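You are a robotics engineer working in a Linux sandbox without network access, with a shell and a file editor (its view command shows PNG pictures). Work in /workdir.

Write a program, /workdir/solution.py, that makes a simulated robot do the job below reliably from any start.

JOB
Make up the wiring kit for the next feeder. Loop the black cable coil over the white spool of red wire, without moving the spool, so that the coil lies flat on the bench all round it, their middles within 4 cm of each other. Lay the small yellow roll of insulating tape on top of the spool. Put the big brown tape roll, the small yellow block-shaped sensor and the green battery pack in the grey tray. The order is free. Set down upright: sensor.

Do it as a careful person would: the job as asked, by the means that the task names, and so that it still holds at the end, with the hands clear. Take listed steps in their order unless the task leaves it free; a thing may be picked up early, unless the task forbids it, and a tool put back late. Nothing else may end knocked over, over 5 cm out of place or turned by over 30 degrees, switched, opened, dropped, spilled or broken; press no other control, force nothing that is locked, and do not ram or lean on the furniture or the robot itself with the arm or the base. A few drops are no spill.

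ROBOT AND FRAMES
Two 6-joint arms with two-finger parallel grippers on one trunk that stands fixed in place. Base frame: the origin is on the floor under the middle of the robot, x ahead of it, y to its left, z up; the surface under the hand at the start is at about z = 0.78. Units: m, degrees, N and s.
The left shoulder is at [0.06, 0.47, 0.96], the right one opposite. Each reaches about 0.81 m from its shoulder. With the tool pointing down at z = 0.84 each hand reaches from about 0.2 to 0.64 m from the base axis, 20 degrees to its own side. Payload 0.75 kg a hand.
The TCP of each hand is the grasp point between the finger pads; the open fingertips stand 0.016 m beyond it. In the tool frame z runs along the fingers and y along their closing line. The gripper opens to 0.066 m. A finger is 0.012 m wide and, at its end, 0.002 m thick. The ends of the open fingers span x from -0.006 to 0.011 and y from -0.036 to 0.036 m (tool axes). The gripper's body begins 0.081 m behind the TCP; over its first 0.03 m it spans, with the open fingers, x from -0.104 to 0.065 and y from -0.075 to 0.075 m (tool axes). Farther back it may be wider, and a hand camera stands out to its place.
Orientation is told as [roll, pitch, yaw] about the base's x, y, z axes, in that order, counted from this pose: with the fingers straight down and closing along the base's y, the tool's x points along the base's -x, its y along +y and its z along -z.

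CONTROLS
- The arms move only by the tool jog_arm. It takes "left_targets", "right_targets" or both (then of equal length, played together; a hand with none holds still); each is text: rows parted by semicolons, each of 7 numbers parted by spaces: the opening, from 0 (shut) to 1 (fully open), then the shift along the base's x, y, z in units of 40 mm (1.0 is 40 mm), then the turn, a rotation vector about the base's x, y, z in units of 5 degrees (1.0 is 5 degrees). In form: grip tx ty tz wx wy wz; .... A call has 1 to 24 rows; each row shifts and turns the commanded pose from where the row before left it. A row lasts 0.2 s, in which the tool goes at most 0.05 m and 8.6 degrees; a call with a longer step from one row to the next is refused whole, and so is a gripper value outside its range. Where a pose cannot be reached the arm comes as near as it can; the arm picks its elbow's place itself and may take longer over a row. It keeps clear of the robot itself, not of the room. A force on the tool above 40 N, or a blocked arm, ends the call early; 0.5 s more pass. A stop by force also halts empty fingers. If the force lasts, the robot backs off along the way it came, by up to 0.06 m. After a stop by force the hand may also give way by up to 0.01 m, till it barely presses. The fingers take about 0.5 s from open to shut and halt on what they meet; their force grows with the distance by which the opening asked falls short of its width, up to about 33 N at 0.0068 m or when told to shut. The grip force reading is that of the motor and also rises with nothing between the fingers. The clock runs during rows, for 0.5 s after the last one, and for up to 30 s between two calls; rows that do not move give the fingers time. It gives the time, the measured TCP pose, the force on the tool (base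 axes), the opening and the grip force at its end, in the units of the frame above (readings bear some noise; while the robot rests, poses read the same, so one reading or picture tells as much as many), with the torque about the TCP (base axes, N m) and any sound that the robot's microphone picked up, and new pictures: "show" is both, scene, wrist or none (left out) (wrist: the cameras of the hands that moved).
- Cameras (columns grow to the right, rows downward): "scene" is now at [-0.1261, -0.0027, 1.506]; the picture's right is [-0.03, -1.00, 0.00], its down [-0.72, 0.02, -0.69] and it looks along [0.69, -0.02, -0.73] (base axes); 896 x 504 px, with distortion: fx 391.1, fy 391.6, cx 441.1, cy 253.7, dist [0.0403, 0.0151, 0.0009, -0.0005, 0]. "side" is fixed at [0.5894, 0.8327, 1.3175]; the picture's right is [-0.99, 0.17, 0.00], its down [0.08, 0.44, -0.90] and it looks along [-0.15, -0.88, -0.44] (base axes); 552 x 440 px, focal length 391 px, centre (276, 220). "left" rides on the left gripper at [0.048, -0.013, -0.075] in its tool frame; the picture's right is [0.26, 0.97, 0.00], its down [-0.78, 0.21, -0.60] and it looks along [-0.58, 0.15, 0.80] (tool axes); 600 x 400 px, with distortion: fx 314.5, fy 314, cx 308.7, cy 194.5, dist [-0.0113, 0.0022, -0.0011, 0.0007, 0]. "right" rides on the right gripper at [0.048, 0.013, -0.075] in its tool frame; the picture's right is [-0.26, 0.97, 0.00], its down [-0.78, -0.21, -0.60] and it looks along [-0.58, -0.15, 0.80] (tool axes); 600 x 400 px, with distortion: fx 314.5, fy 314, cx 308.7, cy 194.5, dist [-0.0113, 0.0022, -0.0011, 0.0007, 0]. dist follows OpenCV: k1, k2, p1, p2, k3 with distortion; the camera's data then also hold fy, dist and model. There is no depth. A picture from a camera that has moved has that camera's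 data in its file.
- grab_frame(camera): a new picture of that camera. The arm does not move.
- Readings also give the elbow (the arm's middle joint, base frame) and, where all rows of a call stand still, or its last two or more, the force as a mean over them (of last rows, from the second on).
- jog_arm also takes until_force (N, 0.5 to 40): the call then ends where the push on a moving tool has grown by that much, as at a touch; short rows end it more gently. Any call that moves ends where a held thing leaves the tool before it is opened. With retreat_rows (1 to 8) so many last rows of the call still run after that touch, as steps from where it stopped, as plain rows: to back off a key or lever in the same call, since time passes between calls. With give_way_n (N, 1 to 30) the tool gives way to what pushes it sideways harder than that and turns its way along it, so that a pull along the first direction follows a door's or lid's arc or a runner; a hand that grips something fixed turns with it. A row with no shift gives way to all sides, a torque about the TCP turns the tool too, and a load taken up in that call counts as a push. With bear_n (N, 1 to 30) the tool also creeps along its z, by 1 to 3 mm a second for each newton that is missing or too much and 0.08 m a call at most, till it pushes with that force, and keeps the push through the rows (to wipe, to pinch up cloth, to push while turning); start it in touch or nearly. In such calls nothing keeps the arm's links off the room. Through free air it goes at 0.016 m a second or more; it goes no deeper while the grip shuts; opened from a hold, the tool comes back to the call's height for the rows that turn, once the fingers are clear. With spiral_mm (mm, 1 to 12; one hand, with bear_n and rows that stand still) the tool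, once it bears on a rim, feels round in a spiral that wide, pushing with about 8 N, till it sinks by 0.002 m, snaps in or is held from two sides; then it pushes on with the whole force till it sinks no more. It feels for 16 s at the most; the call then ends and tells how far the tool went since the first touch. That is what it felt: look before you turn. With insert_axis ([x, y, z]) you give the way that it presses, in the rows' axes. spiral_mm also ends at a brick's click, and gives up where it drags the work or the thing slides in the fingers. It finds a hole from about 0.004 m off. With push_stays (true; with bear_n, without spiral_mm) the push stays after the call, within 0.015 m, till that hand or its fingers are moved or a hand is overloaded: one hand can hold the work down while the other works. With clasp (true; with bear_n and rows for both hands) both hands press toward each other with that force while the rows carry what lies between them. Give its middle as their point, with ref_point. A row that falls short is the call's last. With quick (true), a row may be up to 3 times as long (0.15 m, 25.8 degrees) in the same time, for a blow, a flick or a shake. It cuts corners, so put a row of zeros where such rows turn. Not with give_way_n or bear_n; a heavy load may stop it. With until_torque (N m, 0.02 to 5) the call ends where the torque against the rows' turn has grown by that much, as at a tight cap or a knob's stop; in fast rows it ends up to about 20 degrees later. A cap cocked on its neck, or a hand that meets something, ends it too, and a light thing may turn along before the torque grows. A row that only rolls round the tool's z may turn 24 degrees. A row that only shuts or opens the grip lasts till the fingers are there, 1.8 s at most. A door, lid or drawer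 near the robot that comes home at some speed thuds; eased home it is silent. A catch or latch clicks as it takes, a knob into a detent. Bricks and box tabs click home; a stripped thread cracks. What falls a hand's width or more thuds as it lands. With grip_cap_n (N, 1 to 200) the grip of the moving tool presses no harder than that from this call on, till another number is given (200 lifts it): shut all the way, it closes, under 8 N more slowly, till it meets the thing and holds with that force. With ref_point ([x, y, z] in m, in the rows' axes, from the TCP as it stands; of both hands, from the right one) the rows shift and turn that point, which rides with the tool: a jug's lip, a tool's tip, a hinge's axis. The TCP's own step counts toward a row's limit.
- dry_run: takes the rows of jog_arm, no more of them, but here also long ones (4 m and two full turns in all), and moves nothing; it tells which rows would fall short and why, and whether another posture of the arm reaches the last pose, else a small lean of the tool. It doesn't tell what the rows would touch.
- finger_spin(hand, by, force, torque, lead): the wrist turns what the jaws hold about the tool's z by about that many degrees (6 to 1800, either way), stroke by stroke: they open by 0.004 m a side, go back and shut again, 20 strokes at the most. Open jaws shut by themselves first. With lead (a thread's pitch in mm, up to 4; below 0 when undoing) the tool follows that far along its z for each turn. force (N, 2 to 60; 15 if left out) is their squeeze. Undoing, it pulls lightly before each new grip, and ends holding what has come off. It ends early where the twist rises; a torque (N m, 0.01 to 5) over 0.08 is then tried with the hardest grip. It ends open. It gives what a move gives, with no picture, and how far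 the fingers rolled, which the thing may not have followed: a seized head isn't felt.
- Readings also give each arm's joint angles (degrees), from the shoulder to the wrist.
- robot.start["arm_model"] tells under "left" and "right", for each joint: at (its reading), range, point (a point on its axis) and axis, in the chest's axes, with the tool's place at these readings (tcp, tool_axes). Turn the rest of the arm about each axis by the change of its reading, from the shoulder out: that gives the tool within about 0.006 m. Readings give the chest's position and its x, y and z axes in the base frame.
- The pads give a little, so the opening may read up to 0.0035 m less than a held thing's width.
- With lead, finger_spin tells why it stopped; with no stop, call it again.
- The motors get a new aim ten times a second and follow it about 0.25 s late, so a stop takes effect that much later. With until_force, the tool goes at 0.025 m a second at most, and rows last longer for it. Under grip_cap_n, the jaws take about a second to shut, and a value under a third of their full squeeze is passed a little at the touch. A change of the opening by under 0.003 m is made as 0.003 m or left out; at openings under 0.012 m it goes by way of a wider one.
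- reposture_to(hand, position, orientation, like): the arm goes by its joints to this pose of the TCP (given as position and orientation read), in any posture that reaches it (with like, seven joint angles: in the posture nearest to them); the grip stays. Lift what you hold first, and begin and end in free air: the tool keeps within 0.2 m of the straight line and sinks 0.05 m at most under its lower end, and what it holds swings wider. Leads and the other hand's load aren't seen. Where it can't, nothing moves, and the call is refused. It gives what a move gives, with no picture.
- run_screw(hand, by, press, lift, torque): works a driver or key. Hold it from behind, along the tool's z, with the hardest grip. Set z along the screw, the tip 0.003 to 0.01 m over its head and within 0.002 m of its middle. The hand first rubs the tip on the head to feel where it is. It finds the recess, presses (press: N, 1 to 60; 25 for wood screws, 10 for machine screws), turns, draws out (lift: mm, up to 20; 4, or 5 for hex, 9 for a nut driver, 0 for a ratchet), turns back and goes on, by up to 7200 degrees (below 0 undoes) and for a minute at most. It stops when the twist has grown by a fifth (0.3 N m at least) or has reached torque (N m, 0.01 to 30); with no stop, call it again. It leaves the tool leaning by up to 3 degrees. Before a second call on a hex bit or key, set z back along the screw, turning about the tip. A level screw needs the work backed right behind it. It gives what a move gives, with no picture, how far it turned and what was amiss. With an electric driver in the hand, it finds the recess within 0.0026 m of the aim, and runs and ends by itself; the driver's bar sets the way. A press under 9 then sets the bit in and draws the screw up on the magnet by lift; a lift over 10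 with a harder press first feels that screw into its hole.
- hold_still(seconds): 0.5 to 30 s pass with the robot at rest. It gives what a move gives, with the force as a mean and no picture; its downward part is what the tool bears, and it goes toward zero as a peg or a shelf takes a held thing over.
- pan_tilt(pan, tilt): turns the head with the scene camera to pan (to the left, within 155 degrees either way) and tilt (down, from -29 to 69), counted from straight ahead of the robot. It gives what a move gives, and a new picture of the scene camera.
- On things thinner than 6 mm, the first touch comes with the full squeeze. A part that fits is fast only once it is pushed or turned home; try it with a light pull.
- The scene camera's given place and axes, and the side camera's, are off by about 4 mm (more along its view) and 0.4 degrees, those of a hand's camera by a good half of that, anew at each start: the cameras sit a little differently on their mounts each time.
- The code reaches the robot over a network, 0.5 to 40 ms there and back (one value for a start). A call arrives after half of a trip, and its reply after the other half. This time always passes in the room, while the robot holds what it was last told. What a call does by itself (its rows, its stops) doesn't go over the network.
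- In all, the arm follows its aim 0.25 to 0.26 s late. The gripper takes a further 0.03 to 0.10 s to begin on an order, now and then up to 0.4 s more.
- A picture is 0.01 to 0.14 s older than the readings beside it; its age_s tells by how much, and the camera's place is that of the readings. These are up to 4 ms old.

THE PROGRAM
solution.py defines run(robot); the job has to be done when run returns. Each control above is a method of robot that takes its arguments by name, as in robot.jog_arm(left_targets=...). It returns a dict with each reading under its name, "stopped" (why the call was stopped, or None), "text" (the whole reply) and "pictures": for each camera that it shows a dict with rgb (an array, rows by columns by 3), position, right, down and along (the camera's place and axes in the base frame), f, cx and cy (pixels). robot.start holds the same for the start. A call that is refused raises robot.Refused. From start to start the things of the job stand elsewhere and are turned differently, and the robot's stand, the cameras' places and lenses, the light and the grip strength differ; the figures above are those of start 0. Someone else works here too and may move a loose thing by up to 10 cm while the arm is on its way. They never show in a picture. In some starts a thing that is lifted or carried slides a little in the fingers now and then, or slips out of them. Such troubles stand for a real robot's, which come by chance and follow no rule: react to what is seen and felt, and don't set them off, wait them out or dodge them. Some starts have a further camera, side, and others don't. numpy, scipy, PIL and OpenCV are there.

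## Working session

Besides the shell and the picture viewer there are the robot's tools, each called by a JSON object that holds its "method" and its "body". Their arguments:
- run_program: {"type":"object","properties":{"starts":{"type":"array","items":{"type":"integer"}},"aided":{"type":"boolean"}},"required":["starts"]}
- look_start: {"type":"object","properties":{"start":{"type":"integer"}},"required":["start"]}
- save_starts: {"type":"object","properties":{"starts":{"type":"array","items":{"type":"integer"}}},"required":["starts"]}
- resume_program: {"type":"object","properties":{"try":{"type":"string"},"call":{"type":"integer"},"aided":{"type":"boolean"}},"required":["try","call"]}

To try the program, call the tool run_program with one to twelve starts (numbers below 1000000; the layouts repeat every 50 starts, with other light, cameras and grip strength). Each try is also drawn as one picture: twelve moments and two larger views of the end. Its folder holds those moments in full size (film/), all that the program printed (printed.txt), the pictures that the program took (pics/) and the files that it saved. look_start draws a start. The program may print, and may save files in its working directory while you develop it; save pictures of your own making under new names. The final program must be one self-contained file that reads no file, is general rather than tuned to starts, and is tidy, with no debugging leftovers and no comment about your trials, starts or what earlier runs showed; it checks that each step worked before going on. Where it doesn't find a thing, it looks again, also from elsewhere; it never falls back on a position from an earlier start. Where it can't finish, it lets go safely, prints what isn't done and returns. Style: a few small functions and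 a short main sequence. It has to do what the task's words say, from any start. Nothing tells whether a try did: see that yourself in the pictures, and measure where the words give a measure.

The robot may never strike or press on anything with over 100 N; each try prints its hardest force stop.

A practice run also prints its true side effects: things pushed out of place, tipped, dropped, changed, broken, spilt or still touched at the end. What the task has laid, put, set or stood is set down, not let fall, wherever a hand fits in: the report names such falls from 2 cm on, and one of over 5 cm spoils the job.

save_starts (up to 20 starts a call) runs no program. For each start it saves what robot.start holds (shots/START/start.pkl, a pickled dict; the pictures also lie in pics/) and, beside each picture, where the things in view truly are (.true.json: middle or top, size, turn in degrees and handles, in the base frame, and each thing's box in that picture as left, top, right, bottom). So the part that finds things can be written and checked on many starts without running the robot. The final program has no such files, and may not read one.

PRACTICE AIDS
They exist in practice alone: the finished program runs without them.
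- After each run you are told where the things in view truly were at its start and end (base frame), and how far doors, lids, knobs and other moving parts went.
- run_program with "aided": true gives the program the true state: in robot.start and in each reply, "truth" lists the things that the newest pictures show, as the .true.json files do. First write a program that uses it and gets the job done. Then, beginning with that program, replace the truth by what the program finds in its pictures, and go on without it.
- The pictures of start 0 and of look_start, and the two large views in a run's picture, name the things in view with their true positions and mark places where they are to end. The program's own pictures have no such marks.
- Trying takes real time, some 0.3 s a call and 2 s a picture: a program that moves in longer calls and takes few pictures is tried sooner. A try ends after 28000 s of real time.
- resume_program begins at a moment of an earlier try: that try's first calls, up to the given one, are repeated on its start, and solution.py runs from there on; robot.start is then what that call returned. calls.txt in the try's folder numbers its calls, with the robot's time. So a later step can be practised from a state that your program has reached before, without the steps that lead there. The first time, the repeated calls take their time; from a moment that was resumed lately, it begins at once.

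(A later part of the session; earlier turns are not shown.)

{"method": "run_program", "body": {"starts": [20,21,23,24,25,26], "aided": true}}

```text
start 20: the program ran to its end; ended at 567 s after 263 calls; force stops 0; side effects: new sensor tipped; new sensor was dropped, not set down; insulating tape was dropped, not set down; tape was dropped, not set down; battery was dropped, not set down; new photo sensor was let fall 11 cm into its place; picture: runs/018_start20/film.png
truly, at the start (base frame, m): tied cable coil middle [0.501, -0.286, 0.805], turned 63.0 degrees; assembly bench near end top [0.6, -0.15, 0.78], turned 180.0 degrees; insulating tape middle [0.257, 0.01, 0.789], turned 116.0 degrees; wire spool middle [0.393, -0.049, 0.812], turned 180.0 degrees; tape roll middle [0.366, 0.271, 0.804], turned 11.0 degrees; parts tray top [0.589, 0.149, 0.784], turned 164.0 degrees; new photo sensor middle [0.31, 0.379, 0.797], turned -20.0 degrees; driver battery middle [0.287, 0.449, 0.804], turned 47.0 degrees; rubber stamp middle [0.4, 0.5, 0.819], turned 180.0 degrees; parts tray middle [0.589, 0.149, 0.795], turned 164.0 degrees; pliers middle [0.649, 0.407, 0.788], turned 180.0 degrees; test record pad middle [0.62, 0.55, 0.783], turned 180.0 degrees
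truly, at the end (base frame, m): tied cable coil middle [0.388, -0.049, 0.805], turned 99.0 degrees; assembly bench near end top [0.6, -0.15, 0.78], turned 180.0 degrees; insulating tape middle [0.393, -0.049, 0.853], turned 97.0 degrees; wire spool middle [0.393, -0.049, 0.812], turned 180.0 degrees; tape roll middle [0.619, 0.136, 0.807], turned 58.0 degrees; parts tray top [0.586, 0.15, 0.784], turned 164.0 degrees; new photo sensor middle [0.509, 0.129, 0.793], turned 114.0 degrees; driver battery middle [0.534, 0.186, 0.815], turned 90.0 degrees; test feeder plug middle [0.4, -0.55, 0.828], turned 180.0 degrees; rubber stamp middle [0.4, 0.5, 0.819], turned 180.0 degrees; test feeder outfeed shaft middle [0.454, -0.777, 0.896], turned to 0.0 degrees (shut 0.0, open 360.0); ink pad middle [0.36, 0.67, 0.788], turned 180.0 degrees; test feeder outfeed shaft middle [0.489, -0.777, 0.913], turned to 0.0 degrees (shut 0.0, open 360.0); test feeder outfeed shaft middle [0.525, -0.777, 0.931], turned to 0.0 degrees (shut 0.0, open 360.0); test feeder gate knob middle [0.55, -0.808, 1.138], turned to 90.0 degrees (shut 0.0, open 180.0); test feeder outfeed shaft middle [0.561, -0.777, 0.949], turned to 0.0 degrees (shut 0.0, open 360.0)
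truly, parts that move: test feeder outfeed shaft turns from 0 (shut) to 360 (open) degrees: 0 at the start, 0 to 0 on the way, 0 at the end; test feeder outfeed shaft turns from 0 (shut) to 360 (open) degrees: 0 at the start, 0 to 0 on the way, 0 at the end; test feeder outfeed shaft turns from 0 (shut) to 360 (open) degrees: 0 at the start, 0 to 0 on the way, 0 at the end; test feeder outfeed shaft turns from 0 (shut) to 360 (open) degrees: 0 at the start, 0 to 0 on the way, 0 at the end; test feeder gate slides from 0 (shut) to 8 (open) mm: 3.7 at the start, 3.7 to 3.7 on the way, 3.7 at the end; test feeder gate knob turns from 0 (shut) to 180 (open) degrees: 90 at the start, 90 to 90 on the way, 90 at the end

start 21: the program ran to its end; ended at 643 s after 271 calls; force stops 0; side effects: battery was dropped, not set down; insulating tape was dropped, not set down; coil was dropped, not set down; tape was dropped, not set down; driver battery was let fall 11 cm into its place; picture: runs/018_start21/film.png
truly, at the start (base frame, m): tied cable coil middle [0.371, -0.37, 0.805], turned 177.0 degrees; assembly bench near end top [0.6, -0.2, 0.78], turned -180.0 degrees; insulating tape middle [0.341, -0.065, 0.789], turned -151.0 degrees; wire spool middle [0.46, -0.119, 0.812], turned -180.0 degrees; tape roll middle [0.349, 0.131, 0.804], turned 106.0 degrees; parts tray top [0.544, 0.145, 0.784], turned 112.0 degrees; new photo sensor middle [0.316, 0.267, 0.797], turned 31.0 degrees; driver battery middle [0.491, 0.38, 0.804], turned -89.0 degrees; parts tray middle [0.544, 0.145, 0.795], turned 112.0 degrees; rubber stamp middle [0.4, 0.45, 0.819], turned -180.0 degrees
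truly, at the end (base frame, m): tied cable coil middle [0.459, -0.122, 0.805], turned -136.0 degrees; assembly bench near end top [0.6, -0.2, 0.78], turned -180.0 degrees; insulating tape middle [0.46, -0.119, 0.853], turned -170.0 degrees; wire spool middle [0.46, -0.119, 0.812], turned -180.0 degrees; tape roll middle [0.558, 0.11, 0.807], turned 119.0 degrees; parts tray top [0.544, 0.145, 0.784], turned 112.0 degrees; new photo sensor middle [0.503, 0.17, 0.8], turned -176.0 degrees; driver battery middle [0.555, 0.196, 0.807], turned -94.0 degrees; test feeder plug middle [0.4, -0.6, 0.828], turned -180.0 degrees; test feeder outfeed shaft middle [0.454, -0.827, 0.896], turned to 0.0 degrees (shut 0.0, open 360.0); test feeder outfeed shaft middle [0.489, -0.827, 0.913], turned to 0.0 degrees (shut 0.0, open 360.0); rubber stamp middle [0.4, 0.45, 0.819], turned -180.0 degrees; test feeder outfeed shaft middle [0.526, -0.827, 0.931], turned to 0.0 degrees (shut 0.0, open 360.0); test feeder outfeed shaft middle [0.561, -0.827, 0.949], turned to 0.0 degrees (shut 0.0, open 360.0); test feeder gate knob middle [0.551, -0.858, 1.138], turned to 90.0 degrees (shut 0.0, open 180.0); test feeder gate middle [0.574, -0.827, 1.171], slid to 0.0037 (shut 0.0, open 0.008)
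truly, parts that move: test feeder outfeed shaft turns from 0 (shut) to 360 (open) degrees: 0 at the start, 0 to 0 on the way, 0 at the end; test feeder outfeed shaft turns from 0 (shut) to 360 (open) degrees: 0 at the start, 0 to 0 on the way, 0 at the end; test feeder outfeed shaft turns from 0 (shut) to 360 (open) degrees: 0 at the start, 0 to 0 on the way, 0 at the end; test feeder outfeed shaft turns from 0 (shut) to 360 (open) degrees: 0 at the start, 0 to 0 on the way, 0 at the end; test feeder gate knob turns from 0 (shut) to 180 (open) degrees: 90 at the start, 90 to 90 on the way, 90 at the end; test feeder gate slides from 0 (shut) to 8 (open) mm: 3.7 at the start, 3.7 to 3.7 on the way, 3.7 at the end; test feeder outfeed shaft turns from 0 (shut) to 360 (open) degrees: 0 at the start, 0 to 0 on the way, 0 at the end; test feeder outfeed shaft turns from 0 (shut) to 360 (open) degrees: 0 at the start, 0 to 0 on the way, 0 at the end

start 23: the program ran to its end; ended at 167 s after 83 calls; force stops 0; side effects: coil was dropped, not set down; picture: runs/018_start23/film.png
truly, at the start (base frame, m): tied cable coil middle [0.401, -0.266, 0.805], turned -1.0 degrees; assembly bench near end top [0.6, -0.15, 0.78], turned -180.0 degrees; insulating tape middle [0.251, -0.065, 0.789], turned 114.0 degrees; wire spool middle [0.367, -0.082, 0.812], turned -180.0 degrees; tape roll middle [0.273, 0.117, 0.804], turned 59.0 degrees; parts tray top [0.582, 0.208, 0.784], turned -88.0 degrees; new photo sensor middle [0.285, 0.272, 0.797], turned -44.0 degrees; driver battery middle [0.38, 0.401, 0.804], turned -14.0 degrees; parts tray middle [0.582, 0.208, 0.795], turned -88.0 degrees; rubber stamp middle [0.4, 0.5, 0.819], turned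 -180.0 degrees
truly, at the end (base frame, m): tied cable coil middle [0.392, -0.211, 0.839], turned 4.0 degrees; assembly bench near end top [0.6, -0.15, 0.78], turned -180.0 degrees; insulating tape middle [0.366, -0.061, 0.853], turned 89.0 degrees; wire spool middle [0.367, -0.082, 0.812], turned 180.0 degrees; tape roll middle [0.273, 0.117, 0.804], turned 59.0 degrees; parts tray top [0.582, 0.208, 0.784], turned -88.0 degrees; new photo sensor middle [0.285, 0.272, 0.797], turned -44.0 degrees; driver battery middle [0.38, 0.401, 0.804], turned -14.0 degrees; test feeder plug middle [0.4, -0.55, 0.828], turned -180.0 degrees; test feeder outfeed shaft middle [0.454, -0.777, 0.896], turned to 0.0 degrees (shut 0.0, open 360.0); test feeder outfeed shaft middle [0.489, -0.777, 0.913], turned to 0.0 degrees (shut 0.0, open 360.0); test feeder outfeed shaft middle [0.526, -0.777, 0.931], turned to 0.0 degrees (shut 0.0, open 360.0); test feeder outfeed shaft middle [0.561, -0.777, 0.949], turned to 0.0 degrees (shut 0.0, open 360.0); test feeder gate knob middle [0.551, -0.808, 1.138], turned to 90.0 degrees (shut 0.0, open 180.0); test feeder gate middle [0.574, -0.777, 1.171], slid to 0.0037 (shut 0.0, open 0.008); test feeder outfeed shaft middle [0.597, -0.777, 0.967], turned to 0.0 degrees (shut 0.0, open 360.0)
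truly, parts that move: test feeder outfeed shaft turns from 0 (shut) to 360 (open) degrees: 0 at the start, 0 to 0 on the way, 0 at the end; test feeder outfeed shaft turns from 0 (shut) to 360 (open) degrees: 0 at the start, 0 to 0 on the way, 0 at the end; test feeder outfeed shaft turns from 0 (shut) to 360 (open) degrees: 0 at the start, 0 to 0 on the way, 0 at the end; test feeder outfeed shaft turns from 0 (shut) to 360 (open) degrees: 0 at the start, 0 to 0 on the way, 0 at the end; test feeder gate knob turns from 0 (shut) to 180 (open) degrees: 90 at the start, 90 to 90 on the way, 90 at the end; test feeder gate slides from 0 (shut) to 8 (open) mm: 3.7 at the start, 3.7 to 3.7 on the way, 3.7 at the end; test feeder outfeed shaft turns from 0 (shut) to 360 (open) degrees: 0 at the start, 0 to 0 on the way, 0 at the end

start 24: the program ran to its end; ended at 406 s after 196 calls; force stops 0; side effects: new sensor tipped; new sensor was dropped, not set down; battery was dropped, not set down; tape was dropped, not set down; tape roll was let fall 10 cm into its place; new photo sensor was let fall 11 cm into its place; picture: runs/018_start24/film.png
truly, at the start (base frame, m): tied cable coil middle [0.552, -0.282, 0.805], turned -101.0 degrees; assembly bench near end top [0.65, -0.15, 0.78], turned -180.0 degrees; insulating tape middle [0.345, 0.008, 0.789], turned -86.0 degrees; wire spool middle [0.451, -0.04, 0.812], turned -180.0 degrees; tape roll middle [0.36, 0.181, 0.804], turned -43.0 degrees; parts tray top [0.563, 0.2, 0.784], turned 0.0 degrees; new photo sensor middle [0.416, 0.328, 0.797], turned 55.0 degrees; driver battery middle [0.307, 0.378, 0.804], turned -104.0 degrees; rubber stamp middle [0.45, 0.5, 0.819],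 turned -180.0 degrees; parts tray middle [0.563, 0.2, 0.795], turned 0.0 degrees
truly, at the end (base frame, m): tied cable coil middle [0.451, -0.042, 0.805], turned -74.0 degrees; assembly bench near end top [0.65, -0.15, 0.78], turned -180.0 degrees; insulating tape middle [0.452, -0.04, 0.853], turned -81.0 degrees; wire spool middle [0.451, -0.04, 0.812], turned -180.0 degrees; tape roll middle [0.517, 0.189, 0.807], turned -35.0 degrees; parts tray top [0.563, 0.199, 0.784], turned 0.0 degrees; new photo sensor middle [0.418, 0.319, 0.79], turned 101.0 degrees; driver battery middle [0.495, 0.305, 0.804], turned -90.0 degrees; test feeder plug middle [0.45, -0.55, 0.828], turned -180.0 degrees; test feeder outfeed shaft middle [0.504, -0.777, 0.896], turned to 0.0 degrees (shut 0.0, open 360.0); test feeder outfeed shaft middle [0.539, -0.777, 0.913], turned to 0.0 degrees (shut 0.0, open 360.0); test feeder outfeed shaft middle [0.576, -0.777, 0.931], turned to 0.0 degrees (shut 0.0, open 360.0); test feeder gate knob middle [0.601, -0.808, 1.138], turned to 90.0 degrees (shut 0.0, open 180.0); test feeder outfeed shaft middle [0.611, -0.777, 0.949], turned to 0.0 degrees (shut 0.0, open 360.0); test feeder gate middle [0.624, -0.777, 1.171], slid to 0.0037 (shut 0.0, open 0.008); test feeder outfeed shaft middle [0.647, -0.777, 0.967], turned to 0.0 degrees (shut 0.0, open 360.0)
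truly, parts that move: test feeder outfeed shaft turns from 0 (shut) to 360 (open) degrees: 0 at the start, 0 to 0 on the way, 0 at the end; test feeder outfeed shaft turns from 0 (shut) to 360 (open) degrees: 0 at the start, 0 to 0 on the way, 0 at the end; test feeder outfeed shaft turns from 0 (shut) to 360 (open) degrees: 0 at the start, 0 to 0 on the way, 0 at the end; test feeder outfeed shaft turns from 0 (shut) to 360 (open) degrees: 0 at the start, 0 to 0 on the way, 0 at the end; test feeder gate slides from 0 (shut) to 8 (open) mm: 3.7 at the start, 3.7 to 3.7 on the way, 3.7 at the end; test feeder gate knob turns from 0 (shut) to 180 (open) degrees: 90 at the start, 90 to 90 on the way, 90 at the end; test feeder outfeed shaft turns from 0 (shut) to 360 (open) degrees: 0 at the start, 0 to 0 on the way, 0 at the end; test feeder outfeed shaft turns from 0 (shut) to 360 (open) degrees: 0 at the start, 0 to 0 on the way, 0 at the end

start 25: the program ran to its end; ended at 29 s after 7 calls; force stops 0; side effects: none; picture: runs/018_start25/film.png
truly, at the start (base frame, m): tied cable coil middle [0.4, -0.27, 0.805], turned 180.0 degrees; assembly bench near end top [0.6, -0.1, 0.78], turned 180.0 degrees; insulating tape middle [0.294, -0.102, 0.789], turned 93.0 degrees; wire spool middle [0.495, 0.042, 0.812], turned 180.0 degrees; tape roll middle [0.36, 0.293, 0.804], turned 79.0 degrees; parts tray top [0.552, 0.223, 0.784], turned 3.0 degrees; new photo sensor middle [0.215, 0.234, 0.797], turned 52.0 degrees; driver battery middle [0.276, 0.41, 0.804], turned -54.0 degrees; rubber stamp middle [0.4, 0.55, 0.819], turned 180.0 degrees; parts tray middle [0.552, 0.223, 0.795], turned 3.0 degrees; pliers middle [0.649, 0.457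, 0.788], turned 180.0 degrees; test record pad middle [0.62, 0.6, 0.783], turned 180.0 degrees
truly, at the end (base frame, m): tied cable coil middle [0.4, -0.27, 0.805], turned 180.0 degrees; assembly bench near end top [0.6, -0.1, 0.78], turned 180.0 degrees; insulating tape middle [0.294, -0.102, 0.789], turned 93.0 degrees; wire spool middle [0.495, 0.042, 0.812], turned 180.0 degrees; tape roll middle [0.36, 0.293, 0.804], turned 79.0 degrees; parts tray top [0.552, 0.223, 0.784], turned 3.0 degrees; new photo sensor middle [0.215, 0.234, 0.797], turned 52.0 degrees; driver battery middle [0.276, 0.41, 0.804], turned -54.0 degrees; test feeder plug middle [0.4, -0.5, 0.828], turned 180.0 degrees; test feeder outfeed shaft middle [0.454, -0.727, 0.896], turned to 0.0 degrees (shut 0.0, open 360.0); test feeder outfeed shaft middle [0.489, -0.727, 0.913], turned to 0.0 degrees (shut 0.0, open 360.0); test feeder outfeed shaft middle [0.525, -0.727, 0.931], turned to 0.0 degrees (shut 0.0, open 360.0); test feeder gate knob middle [0.55, -0.758, 1.138], turned to 90.0 degrees (shut 0.0, open 180.0); test feeder outfeed shaft middle [0.561, -0.727, 0.949], turned to 0.0 degrees (shut 0.0, open 360.0); test feeder gate middle [0.574, -0.727, 1.171], slid to 0.0037 (shut 0.0, open 0.008); test feeder outfeed shaft middle [0.597, -0.727, 0.967], turned to 0.0 degrees (shut 0.0, open 360.0)
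truly, parts that move: test feeder outfeed shaft turns from 0 (shut) to 360 (open) degrees: 0 at the start, 0 to 0 on the way, 0 at the end; test feeder outfeed shaft turns from 0 (shut) to 360 (open) degrees: 0 at the start, 0 to 0 on the way, 0 at the end; test feeder outfeed shaft turns from 0 (shut) to 360 (open) degrees: 0 at the start, 0 to 0 on the way, 0 at the end; test feeder outfeed shaft turns from 0 (shut) to 360 (open) degrees: 0 at the start, 0 to 0 on the way, 0 at the end; test feeder gate slides from 0 (shut) to 8 (open) mm: 3.7 at the start, 3.7 to 3.7 on the way, 3.7 at the end; test feeder gate knob turns from 0 (shut) to 180 (open) degrees: 90 at the start, 90 to 90 on the way, 90 at the end; test feeder outfeed shaft turns from 0 (shut) to 360 (open) degrees: 0 at the start, 0 to 0 on the way, 0 at the end

start 26: the program ran to its end; ended at 620 s after 294 calls; force stops 0; side effects: battery was dropped, not set down; driver battery was let fall 9 cm into its place; picture: runs/018_start26/film.png
truly, at the start (base frame, m): tied cable coil middle [0.482, -0.256, 0.805], turned -25.0 degrees; assembly bench near end top [0.6, -0.15, 0.78], turned 180.0 degrees; insulating tape middle [0.253, -0.036, 0.789], turned 4.0 degrees; wire spool middle [0.557, -0.002, 0.812], turned 180.0 degrees; tape roll middle [0.322, 0.19, 0.804], turned -166.0 degrees; parts tray top [0.578, 0.2, 0.784], turned -149.0 degrees; new photo sensor middle [0.277, 0.433, 0.797], turned -117.0 degrees; driver battery middle [0.428, 0.399, 0.804], turned 1.0 degrees; rubber stamp middle [0.4, 0.5, 0.819], turned 180.0 degrees; parts tray middle [0.578, 0.2, 0.795], turned -149.0 degrees; pliers middle [0.649, 0.407, 0.788], turned 180.0 degrees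; test record pad middle [0.62, 0.55, 0.783], turned 180.0 degrees; ink pad middle [0.36, 0.67, 0.788], turned 180.0 degrees; test record pad middle [0.62, 0.69, 0.783], turned 180.0 degrees; spanner middle [0.8, 0.3, 0.784], turned -150.0 degrees
truly, at the end (base frame, m): tied cable coil middle [0.552, -0.006, 0.805], turned 0.0 degrees; assembly bench near end top [0.6, -0.15, 0.78], turned 180.0 degrees; insulating tape middle [0.556, -0.003, 0.853], turned 74.0 degrees; wire spool middle [0.557, -0.002, 0.812], turned 180.0 degrees; tape roll middle [0.6, 0.223, 0.807], turned -140.0 degrees; parts tray top [0.571, 0.206, 0.784], turned -159.0 degrees; new photo sensor middle [0.516, 0.244, 0.8], turned 28.0 degrees; driver battery middle [0.537, 0.164, 0.807], turned -70.0 degrees; test feeder plug middle [0.4, -0.55, 0.828], turned 180.0 degrees; rubber stamp middle [0.4, 0.5, 0.819], turned 180.0 degrees; ink pad middle [0.36, 0.67, 0.788], turned 180.0 degrees; test feeder outfeed shaft middle [0.454, -0.777, 0.896], turned to 0.0 degrees (shut 0.0, open 360.0); test feeder outfeed shaft middle [0.489, -0.777, 0.913], turned to 0.0 degrees (shut 0.0, open 360.0); test feeder outfeed shaft middle [0.525, -0.777, 0.931], turned to 0.0 degrees (shut 0.0, open 360.0); test feeder outfeed shaft middle [0.561, -0.777, 0.949], turned to 0.0 degrees (shut 0.0, open 360.0); test feeder gate knob middle [0.55, -0.808, 1.138], turned to 90.0 degrees (shut 0.0, open 180.0)
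truly, parts that move: test feeder outfeed shaft turns from 0 (shut) to 360 (open) degrees: 0 at the start, 0 to 0 on the way, 0 at the end; test feeder outfeed shaft turns from 0 (shut) to 360 (open) degrees: 0 at the start, 0 to 0 on the way, 0 at the end; test feeder outfeed shaft turns from 0 (shut) to 360 (open) degrees: 0 at the start, 0 to 0 on the way, 0 at the end; test feeder gate knob turns from 0 (shut) to 180 (open) degrees: 90 at the start, 90 to 90 on the way, 90 at the end; test feeder outfeed shaft turns from 0 (shut) to 360 (open) degrees: 0 at the start, 0 to 0 on the way, 0 at the end; test feeder gate slides from 0 (shut) to 8 (open) mm: 3.7 at the start, 3.7 to 3.7 on the way, 3.7 at the end; test feeder outfeed shaft turns from 0 (shut) to 360 (open) degrees: 0 at the start, 0 to 0 on the way, 0 at the end; test feeder outfeed shaft turns from 0 (shut) to 360 (open) degrees: 0 at the start, 0 to 0 on the way, 0 at the end
```

```bash
cd /workdir; ls; python3 sm.py 018 | sed 's/down\[[^]]*\]/down/g' | cut -c1-260 | head -200
```

```text
__pycache__
crops.py
dev.py
e1.py
ed.py
hist
mk.sh
mont.py
p1.py
p2.py
p3.py
p4.py
pics
plot.py
rp.py
runs
shots
sl.py
sm.py
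solution.py
src
start0
summ.py
t1.py
t10.py
t11.py
t12.py
t13.py
t14.py
t15.py
t16.py
t17.py
t18.py
t19.py
t2.py
t20.py
t21.py
t22.py
t23.py
t3.py
t4.py
t5.py
t6.py
t7.py
t8.py
t9.py
truth.py
v
vw.py
x1.py
x2.py
x3.txt
x4.py
== 018_start20 | tape r1.5 t-0 w0.0131 <DROP tape 0.0 c 17> !! 18 None ['heard: thud'] w0.0 <dropped on purpose> L5:tape@s:found0.67/1.0e(-1,2,1) | tape r1.3 t-0 w0.0135 down | coil r2.8 t-0 w0.0503 L17:coil@s*:moved0.62/0.5e(-4,-1,0 tilt 9/12) <DROP coil 0.0 
== 018_start21 | tape r1.5 t-0 w0.0127 <DROP tape 0.3 c 16> !! 17 None ['heard: thud'] w0.0 <dropped on purpose> L5:tape@s:found0.63/1.0e(-6,4,1) | tape r1.5 t-0 w0.0129 down | coil r2.7 t8 w0.0503 <DROP coil 0.0 c 67> !! 68 None ['heard: thud'] w0.0 <dropped 
== 018_start23 | tape r1.5 t-0 w0.0133 <DROP tape 0.3 c 18> !! 19 None ['heard: thud'] w0.0 <dropped on purpose> L5:tape@s:found0.66/1.0e(3,-2,1) | tape r1.4 t-0 w0.0133 down | coil r2.6 t-0 w0.046 <DROP coil 0.3 c 73> w0.0 <dropped on purpose> <Traceback (mos
== 018_start24 | tape r2.0 t10 w0.0138 <DROP tape 0.0 c 20> w0.0 <dropped on purpose> L5:tape@s:found0.70/1.0e(1,1,1) | tape r2.0 t-10 w0.0136 down | coil r2.8 t-0 L15:coil@s:moved0.68/0.5e(-1,-5,-2) <the coil (moved)> | coil r1.6 t-8 w0.0504 <DROP coil 0.0 c 
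== 018_start25 <Traceback (most recent call last):> <File "solution.py", line 1617, in run> <try: _run(_Robot(robot))> <~~~~^^^^^^^^^^^^^^^> <File "solution.py", line 1544, in run> <if not job.step():> <~~~~~~~~^^> <File "solution.py", line 1510, in step> <sel
== 018_start26 | tray l0.3 t-0 w0.0023 down | tape l3.7 t42 w0.0157 <DROP tape 0.0 c 38> !! 39 None ['heard: thud'] w0.0 <dropped on purpose> L9:tape@s:found0.68/1.0e(2,2,1) | tape l3.6 t42 w0.0159 down | coil r5.0 t8 w0.0487 L21:coil@s*:moved0.58/0.6e(4,5,-4 
```

```bash
cd /workdir; cat src/a_geometry.py src/b_shapes.py src/c_vision.py
```

```text
"""Makes up the wiring kit: roll, sensor and battery into the tray, tape onto the spool, coil round it.

Things are found by fitting their known shapes to the pictures: first in the head camera, then in
the hand's camera, which guides the fingers. A pose is a 4 x 4 matrix in the base frame; a thing's
pose has its origin in the middle of its foot. Lengths are in metres, angles in degrees.
"""
import collections
import contextlib
import itertools

import cv2
import numpy as np
from scipy.spatial.transform import Rotation

BENCH = 0.78
UP = np.array([0.0, 0.0, 1.0])


class Setback(Exception):
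    """A step did not work out; it can be tried again from a fresh look."""


# ---------------------------------------------------------------- poses

def rigid(position=(0, 0, 0), rotation=np.eye(3)):
    """Pose(s) from position(s) and rotation matrix(es)."""
    position, rotation = np.asarray(position, float), np.asarray(rotation, float)
    pose = np.zeros(np.broadcast_shapes(position.shape[:-1], rotation.shape[:-2]) + (4, 4))
    pose[..., :3, :3], pose[..., :3, 3], pose[..., 3, 3] = rotation, position, 1
    return pose


def turn(axes, *angles):
    """Rotation matrix(es) for turns about the given moving axes, such as 'ZY'."""
    angles = np.stack(np.broadcast_arrays(*angles), -1).astype(float)
    flat = Rotation.from_euler(axes, angles.reshape(-1, len(axes)), degrees=True).as_matrix()
    return flat.reshape(angles.shape[:-1] + (3, 3))


def standing(x, y, z, yaw=0.0):
    return rigid(np.stack(np.broadcast_arrays(x, y, z), -1), turn("Z", yaw))


def inverse(pose):
    return np.linalg.inv(pose)


def apply(pose, points):
    return points @ np.swapaxes(pose[..., :3, :3], -1, -2) + pose[..., None, :3, 3]


def shifted(pose, offset):
    return rigid(pose[..., :3, 3] + offset, pose[..., :3, :3])


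def step_between(start, end):
    """Shift and rotation vector (radians) that lead from one pose to another."""
    return np.r_[end[:3, 3] - start[:3, 3], Rotation.from_matrix(end[:3, :3] @ start[:3, :3].T).as_rotvec()]


def stepped(pose, step):
    return rigid(pose[:3, 3] + step[:3], Rotation.from_rotvec(step[3:]).as_matrix() @ pose[:3, :3])


def bearing(vector):
    return np.degrees(np.arctan2(vector[..., 1], vector[..., 0]))


def yaw_of(pose):
    return bearing(pose[..., :3, 0])


def tilt_of(pose):
    return np.degrees(np.arccos(np.clip(pose[..., 2, 2], -1, 1)))


def apart(first, second):
    """Distance between two poses as seen from above."""
    return np.linalg.norm(first[..., :2, 3] - second[..., :2, 3], axis=-1)


def wrapped(angle, period=360):
    return (angle + period / 2) % period - period / 2


def grid(*axes):
    return [values.ravel() for values in np.meshgrid(*axes)]


def unit(vectors):
    return vectors / (np.linalg.norm(vectors, axis=-1, keepdims=True) + 1e-12)


# ---------------------------------------------------------------- shapes

YELLOW, BROWN, TEAL, RED, WHITE, GREY, BLACK, DARK, ANY = range(9)
NOTHING = -1


class Shape:
    """A solid built of parts; a part is a list of (outline, colour of the band up to the next one)."""

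    def __init__(self, *parts):
        quads, colours, edges = [], [], []
        for part in parts:
            loops = [loop for loop, _ in part]
            first, count, bands = len(quads), len(loops[0]), len(loops) - 1
            for band, side in itertools.product(range(bands), range(count)):
                low, high, after = loops[band], loops[band + 1], (side + 1) % count
                quads.append([low[side], low[after], high[after], high[side]])
                colours.append(part[band][1])
                face = first + band * count + side
                edges.append((low[side], low[after], face, first + (band - 1) % bands * count + side))
                edges.append((high[side], low[side], face, first + band * count + (side - 1) % count))
        quads = np.array(quads)
        self.corners = np.unique(quads.reshape(-1, 3).round(5), axis=0)
        self.colours = np.array(colours)
        self.normals = unit(np.cross(quads[:, 2] - quads[:, 0], quads[:, 3] - quads[:, 1]).round(12))
        self.levels = np.sum(self.normals * quads[:, 0], -1)
        self.fences = unit(np.cross(self.normals[:, None], np.roll(quads, -1, 1) - quads))
        self.fence_levels = np.sum(self.fences * quads, -1)
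        self.sample_edges(edges, np.ptp(self.corners, axis=0).max() / 16)

    def sample_edges(self, edges, spacing):
        points, tangents, lengths, faces = [], [], [], []
        for start, end, *pair in edges:
            length = np.linalg.norm(end - start)
            flush = self.normals[pair[0]] @ self.normals[pair[1]] > 0.9999 and np.ptp(self.colours[pair]) == 0
            if length > 1e-5 and not flush and self.normals[pair].any(1).all():
                count = int(np.ceil(length / spacing))
                points += [start + (end - start) * (k + 0.5) / count for k in range(count)]
                tangents += [(end - start) / length] * count
                lengths += [length / count] * count
                faces += [pair] * count
        self.points, self.tangents, self.lengths, self.faces = map(np.array, (points, tangents, lengths, faces))

    def hits(self, eye, points):
        """For the rays from eye through points: where they enter each face (1 at the point), else inf."""
        facing = self.normals @ eye > self.levels + 1e-9
        rays, fences = points - eye, self.fences[facing]
        with np.errstate(divide="ignore", invalid="ignore"):
            way = (self.levels[facing] - self.normals[facing] @ eye) / (rays @ self.normals[facing].T)
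            gain = (rays @ fences.reshape(-1, 3).T).reshape(len(rays), -1, 4)
            inside = np.all(fences @ eye - self.fence_levels[facing] + way[..., None] * gain > -1e-7, -1)
        return np.where(inside & (way > 0), way, np.inf), self.colours[facing]


def circle(radius, z, count=32):
    angles = np.arange(count) * 2 * np.pi / count
    return np.c_[radius * np.cos(angles), radius * np.sin(angles), np.full(count, z)]


def oblong(x, y, z):
    return np.array([[x, -y, z], [x, y, z], [-x, y, z], [-x, -y, z]], float)


def octagon(x, y, z, cut):
    return np.c_[[x, x, x - cut, cut - x, -x, -x, cut - x, x - cut], [cut - y, y - cut, y, y, y - cut, cut - y, -y, -y], [z] * 8]


def turned(*profile):
    """A round part from (radius, z, colour) points that go out, up and in again."""
    return [(circle(radius, z), colour) for radius, z, colour in profile + profile[:1]]


def block(x, y, bottom, top, bevel, colour):
    """A bevelled box with half-sides x and y."""
    sizes = [(0, 0, bottom, 0), (x - bevel, y - bevel, bottom, 0), (x, y, bottom + bevel, bevel),
             (x, y, top - bevel, bevel), (x - bevel, y - bevel, top, 0), (0, 0, top, 0)]
    return [(octagon(*size), colour) for size in sizes]


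def stacked(colour, *sizes):
    """A part with sharp corners, from (half-side x, half-side y, z) going out, up and in again."""
    return [(oblong(*size), colour) for size in sizes]


COIL_MIDDLE, COIL_TUBE, SPOOL_HEIGHT = 0.091, 0.0235, 0.064
TRAY_INSIDE, TRAY_FLOOR = (0.097, 0.067), 0.004
SHAPES = {
    "sensor": Shape(block(0.0198, 0.01, 0, 0.0328, 0.002, YELLOW),
                    stacked(ANY, (0, 0, 0.0328), (0.01, 0.006, 0.0328), (0.01, 0.006, 0.034), (0, 0, 0.034))),
    "battery": Shape(block(0.035, 0.0225, 0, 0.021, 0.005, DARK), block(0.0338, 0.0215, 0.019, 0.048, 0.005, TEAL)),
    "roll": Shape(turned((0.0375, 0, BROWN), (0.0485, 0, BROWN), (0.0503, 0.002, BROWN), (0.0503, 0.046, BROWN),
                         (0.0485, 0.048, BROWN), (0.0375, 0.048, BROWN))),
    "tape": Shape(turned((0.0168, 0, ANY), (0.02, 0, YELLOW), (0.0309, 0, YELLOW), (0.0309, 0.0188, YELLOW),
                         (0.02, 0.0188, ANY), (0.0168, 0.0188, ANY))),
    "spool": Shape(turned((0.009, 0, WHITE), (0.0498, 0, WHITE), (0.0498, 0.003, WHITE), (0.0445, 0.003, RED),
                          (0.0445, 0.061, WHITE), (0.0498, 0.061, WHITE), (0.0498, 0.064, WHITE), (0.009, 0.064, ANY))),
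    "coil": Shape(turned(*[(COIL_MIDDLE + COIL_TUBE * np.sin(a), 0.025 - COIL_TUBE * np.cos(a), BLACK)
                           for a in np.arange(16) * np.pi / 8])),
    "stamp": Shape(stacked(BROWN, (0, 0, 0.005), (0.031, 0.015, 0.005), (0.031, 0.015, 0.022), (0, 0, 0.022)),
                   turned((0, 0.022, BROWN), (0.007, 0.022, BROWN), (0.007, 0.058, BROWN), (0.015, 0.066, BROWN),
                          (0.013, 0.075, BROWN), (0.006, 0.078, BROWN), (0, 0.078, BROWN))),
    "tray": Shape(stacked(GREY, (0, 0, 0), (0.1, 0.07, 0), (0.1, 0.07, 0.03), (0.097, 0.067, 0.03),
                          (0.097, 0.067, 0.004), (0, 0, 0.004))),
}
ROUND, BOXES = ("roll", "tape", "spool", "coil"), ("sensor", "battery")
# For keeping clear: a rectangle's half-sides, how far inside and outside of it the solid lies, its height, its rounding.
BULKS = {"sensor": (0.02, 0.01, 1, 0, 0.035, 0), "battery": (0.035, 0.0225, 1, 0, 0.048, 0.004),
         "stamp": (0.031, 0.015, 1, 0, 0.078, 0), "tray": (0.1, 0.07, 0.005, 0, 0.03, 0),
         "roll": (0, 0, -0.0375, 0.0503, 0.048, 0), "tape": (0, 0, -0.0168, 0.031, 0.019, 0),
         "berth": (0, 0, 1, 0.0503, 0.048, 0), "spool": (0, 0, 1, 0.05, 0.064, 0),
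         "coil": (0, 0, -0.066, 0.116, 0.05, 0.022)}


def outside_rectangle(points, half_sides):
    beyond = np.abs(points) - half_sides
    return np.linalg.norm(np.maximum(beyond, 0), axis=-1) + np.minimum(beyond.max(-1), 0)


def distance_to(name, pose, points):
    """Distance of points from a thing; negative inside it."""
    x, y, inside, outside, height, rounding = BULKS[name]
    local = (points - pose[:3, 3]) @ pose[:3, :3]
    section = np.stack([outside_rectangle(local[..., :2], (x, y)) - (outside - inside) / 2, local[..., 2] - height / 2], -1)
    return outside_rectangle(section, np.array([outside + inside, height]) / 2 - rounding) - rounding


# ---------------------------------------------------------------- seeing

LONG_OUTLINE = 1200  # pixels; so much of an edge counts as a whole view of a thing


def ramp(value, low, high):
    """0 at low, 1 at high."""
    return np.clip((value - low) / (high - low), 0, 1)


def colour_maps(image):
    """How well each pixel goes with each of the colours, from 0 to 1."""
    hue, saturation, value = cv2.split(cv2.cvtColor(image, cv2.COLOR_RGB2HSV))
    red, green, blue = cv2.split(image)
    greenness = (2 * green - red - blue) / (2 * green + red + blue + 0.3)
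    vivid = ramp(saturation, 0.2, 0.4) * ramp(value, 0.06, 0.14)
    neutral = ramp(greenness, 0.065, 0.025) * ramp(saturation * value, 0.24, 0.14)
    return np.stack([
        vivid * ramp(hue, 34, 43) * ramp(hue, 80, 66),
        vivid * ramp(hue, 12, 20) * ramp(hue, 52, 43),
        ramp(greenness, 0.02, 0.06) * ramp(hue, 125, 148) * ramp(hue, 205, 185),
        vivid * ramp(np.abs(wrapped(hue)), 22, 12),
        ramp(saturation, 0.36, 0.2) * ramp(value, 0.2, 0.42) * ramp(greenness, 0.07, 0.03),
        neutral * ramp(value, 0.9, 0.7),
        neutral * ramp(value, 0.75, 0.35),
        np.maximum(ramp(value, 0.28, 0.16), 0.7 * neutral * ramp(value, 0.65, 0.4)),
        np.ones_like(hue)]).astype(np.float32)


class View:
    """One picture with its lens distortion taken out, and what of the robot is in the way in it."""

    def __init__(self, picture, name):
        self.name = name
        self.focal = np.array([picture["f"], picture.get("fy", picture["f"])])
        self.centre = np.array([picture["cx"], picture["cy"]])
        lens = np.array([[self.focal[0], 0, self.centre[0]], [0, self.focal[1], self.centre[1]], [0, 0, 1]])
        rgb = np.asarray(picture["rgb"], np.float32) / 255
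        rgb = cv2.undistort(rgb, lens, np.asarray(picture.get("dist", np.zeros(5)), float))
        self.image = cv2.GaussianBlur(rgb, (0, 0), 0.7)
        self.colours = colour_maps(self.image)

    def set_camera(self, camera, robot_parts):
        self.camera, self.eye = camera, camera[:3, 3]
        clear = np.ones(self.image.shape[:2], np.uint8)
        for corners in robot_parts:
            cv2.fillConvexPoly(clear, cv2.convexHull(self.project(corners).astype(np.int32)), 0)
        self.clear = cv2.erode(clear, np.ones((7, 7)), borderValue=0)

    def project(self, points):
        local = (points - self.eye) @ self.camera[:3, :3]
        return self.centre + self.focal * local[..., :2] / np.maximum(local[..., 2:], 0.005)

    def nearest(self, pixels):
        height, width = self.clear.shape
        return np.clip(pixels[..., 1] + 0.5, 0, height - 1).astype(int), np.clip(pixels[..., 0] + 0.5, 0, width - 1).astype(int)

    @property
    def spans(self):
        """How many pixels far to look for an edge in the rounds of a fit."""
        return (4, 3, 2, 2) if self.name == "scene" else (14, 10, 7, 5, 3, 2, 2)

    def pixels_per_metre(self, pose):
        return self.focal[0] / max((pose[:3, 3] - self.eye) @ self.camera[:3, 2], 0.05)


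class Outline:
    """The edge points of a shape that a view should show, with the colours on their two sides."""

    def __init__(self, view, shape, pose, others=()):
        eye = apply(inverse(pose), view.eye[None])[0]
        facing = (shape.normals @ eye > shape.levels)[shape.faces]
        normals, colours = shape.normals[shape.faces], shape.colours[shape.faces]
        border = facing[:, 0] != facing[:, 1]
        crease = facing.all(1) & ((np.sum(normals[:, 0] * normals[:, 1], -1) < 0.8) | (colours[:, 0] != colours[:, 1]))
        chosen = np.flatnonzero(border | crease)
        side = np.where(facing[chosen, 0] & ~(crease[chosen] & (colours[chosen, 0] == ANY)), 0, 1)
        inward = np.cross(normals[chosen, side], shape.tangents[chosen]) * (1 - 2 * side)[:, None]
        points = apply(pose, shape.points[chosen])
        pixels = view.project(points)
        along = view.project(points + shape.tangents[chosen] @ pose[:3, :3].T * 1e-4) - pixels
        across = unit(along)[:, ::-1] * [1, -1]
        across *= np.sign(np.sum(across * (pixels - view.project(points + inward @ pose[:3, :3].T * 1e-4)), -1))[:, None]
        weight = np.linalg.norm(along, axis=-1) * 1e4 * shape.lengths[chosen]
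        beyond = points + (across @ view.camera[:3, :2].T) * 0.0004
        own, seen, behind = self.look_past(view, beyond, [(shape, pose), *others])
        outer = np.where(crease[chosen], colours[chosen, 1 - side], behind)
        inner = colours[chosen, side]
        weight *= np.where((inner == outer) | (inner == ANY), 0.35, 1) * ((inner != ANY) | (outer != ANY))
        self.whole = min(weight[own].sum() + 1e-9, LONG_OUTLINE)
        seen &= (weight > 0) & np.all(np.abs(pixels - view.centre) < view.centre + 100, -1)
        self.points, self.pixels, self.across = points[seen], pixels[seen], across[seen]
        self.inner, self.outer, self.weight = inner[seen], outer[seen], weight[seen]

    def thin_out(self, count):
        """Keeps so many points of equal weight."""
        if len(self.points) > count:
            kept = np.searchsorted(np.cumsum(self.weight), (np.arange(count) + 0.5) / count * self.weight.sum())
            self.points, self.across, self.inner, self.outer = (
                values[kept] for values in (self.points, self.across, self.inner, self.outer))
            self.weight = np.full(count, self.weight.sum() / count)

    @staticmethod
    def look_past(view, points, things):
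        """Which points the first thing leaves in sight, which all the things do, and the colour behind each point."""
        first, colour, in_sight = np.full(len(points), np.inf), np.full(len(points), NOTHING), []
        for shape, pose in things:
            local = inverse(pose)
            way, colours = shape.hits(apply(local, view.eye[None])[0], apply(local, points))
            if way.size:
                closer = way.min(1) < first
                first, colour = np.where(closer, way.min(1), first), np.where(closer, colours[way.argmin(1)], colour)
            in_sight.append((first - 1) * np.linalg.norm(points - view.eye, axis=-1) > -0.0025)
        return in_sight[0], in_sight[-1], colour

    def agreement(self, view, pixels, reach):
        """For candidate places (points x n x 2) of the edges: do the colours on both sides fit, and is the view free?"""
        inside = view.nearest(pixels - self.across[:, None] * reach)
        outside = view.nearest(pixels + self.across[:, None] * reach)
        inner, outer = self.inner[:, None], self.outer[:, None]
        telling = np.where((inner == TEAL) | (inner == ANY), 0, 0.8)
        beyond = np.where(outer == NOTHING, 1 - telling * view.colours[(inner, *outside)], view.colours[(outer, *outside)])
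        change = np.linalg.norm(view.image[inside] - view.image[outside], axis=-1) / \
            (0.15 + (view.image[inside] + view.image[outside]).mean(-1))
        free = view.clear[inside] * view.clear[outside]
        return view.colours[(inner, *inside)] * beyond, change, free


def nearest_edges(view, outline, span):
    """How far along its normal each outline point finds its edge in the picture, and how surely."""
    offsets = np.arange(-span - 1, span + 1.1, 0.5)
    pixels = outline.pixels[:, None] + outline.across[:, None] * offsets[:, None]
    sideways = outline.across[:, None, ::-1] * [1, -1]
    profile = sum(cv2.remap(view.image, (pixels + k * sideways).astype(np.float32), None, cv2.INTER_LINEAR)
                  for k in (-1.5, 0, 1.5)) / 3
    slope = np.linalg.norm(np.gradient(profile, 0.5, axis=1), axis=-1) / (0.15 + 2 * profile.mean(-1))
    peak = np.zeros_like(slope, bool)
    peak[:, 1:-1] = (slope[:, 1:-1] >= slope[:, :-2]) & (slope[:, 1:-1] > slope[:, 2:])
    fits, _, free = outline.agreement(view, pixels, 2.0)
    strength = peak * fits * free * slope**2 / (slope**2 + 0.03**2)
    best = np.argmax(strength * np.exp(-0.5 * (offsets / span)**2), 1).clip(1, len(offsets) - 2)
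    rows = np.arange(len(best))
    before, at, after = (slope[rows, best + k] for k in (-1, 0, 1))
    fine = np.clip(0.25 * (before - after) / np.minimum(before - 2 * at + after, -1e-9), -0.25, 0.25)
    return offsets[best] + fine, strength[rows, best], free[:, len(offsets) // 2]


def pixel_slopes(view, outline, origin):
    """How the edge points move along their normals with a shift and a turn about origin."""
    local = (outline.points - view.eye) @ view.camera[:3, :3]
    scaled = outline.across * view.focal / local[:, 2:]
    slope = np.c_[scaled, -np.sum(scaled * local[:, :2], -1) / local[:, 2]] @ view.camera[:3, :3].T
    return np.c_[slope, np.cross(outline.points - origin, slope)]


class Sighting:
    """A fitted pose; match is the share of its visible edges that were found, shown the share in sight."""

    def __init__(self, pose, match=0.0, shown=0.0, information=np.zeros((6, 6))):
        self.pose, self.match, self.shown, self.information = pose, match, shown, information


def doubt(level, height, tilt, yaw):
    """Covariance of a pose that is known within these standard deviations."""
    return np.diag(np.r_[level, level, height, np.radians([tilt, tilt, yaw])]**2)


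def fit(view, shape, pose, information, others, spans, prior=None):
    """Draws the shape's outline onto the edges in the picture, held toward the prior pose."""
    prior = pose if prior is None else prior
    for span in spans:
        outline = Outline(view, shape, pose, others)
        if len(outline.points) < 6:
            return Sighting(pose)
        offset, strength, free = nearest_edges(view, outline, span)
        slopes = pixel_slopes(view, outline, pose[:3, 3])
        weight = strength * outline.weight * min(0.12, 30 / ((outline.weight * free).sum() + 1e-9))
        step, pull = np.zeros(6), information @ step_between(pose, prior)
        for scale in (0.7 * span, 0.5 * span, 0.4 * span):
            robust = weight / (1 + ((offset - slopes @ step) / scale)**2)**2
            learnt = slopes.T @ (slopes * robust[:, None])
            step = np.linalg.solve(learnt + information, slopes.T @ (offset * robust) + pull)
        pose = stepped(pose, step)
    found = strength / (1 + ((offset - slopes @ step) / 1.5)**4)
    visible = (outline.weight * free).sum()
    return Sighting(pose, (found * outline.weight).sum() / (visible + 1e-9), visible / outline.whole, learnt)


def search(view, shape, pose, radius, yaws, others=(), count=3):
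    """Scores and poses of the best places within radius of the given pose, turned by one of the yaws."""
    scale = view.pixels_per_metre(pose)
    pitch = max(1.5 / scale, radius / 14, 0.002)
    steps = np.arange(-int(radius / pitch), int(radius / pitch) + 1) * pitch
    shifts = np.array([(x, y, 0) for x in steps for y in steps])
    middle = apply(pose, shape.corners).mean(0)
    poses = [standing(*middle, yaw) @ shifted(pose, -middle) for yaw in yaws]
    scores = np.zeros((len(poses), len(shifts)), np.float32)
    for score, candidate in zip(scores, poses):
        outline = Outline(view, shape, candidate, others)
        outline.thin_out(48)
        pixels = view.project(outline.points[:, None] + shifts)
        fits, change, free = outline.agreement(view, pixels, max(1.5, 0.9 * pitch * scale))
        score += outline.weight @ (fits * free * change / (change + 0.12)) / (outline.weight @ free + 0.25 * outline.whole)
    best = scores.max(0)
    peaks = np.flatnonzero(best == cv2.dilate(best.reshape(len(steps), -1), np.ones((5, 5))).ravel())
    return [(best[k], shifted(poses[scores[:, k].argmax()], shifts[k])) for k in peaks[np.argsort(-best[peaks])[:count]]]
```

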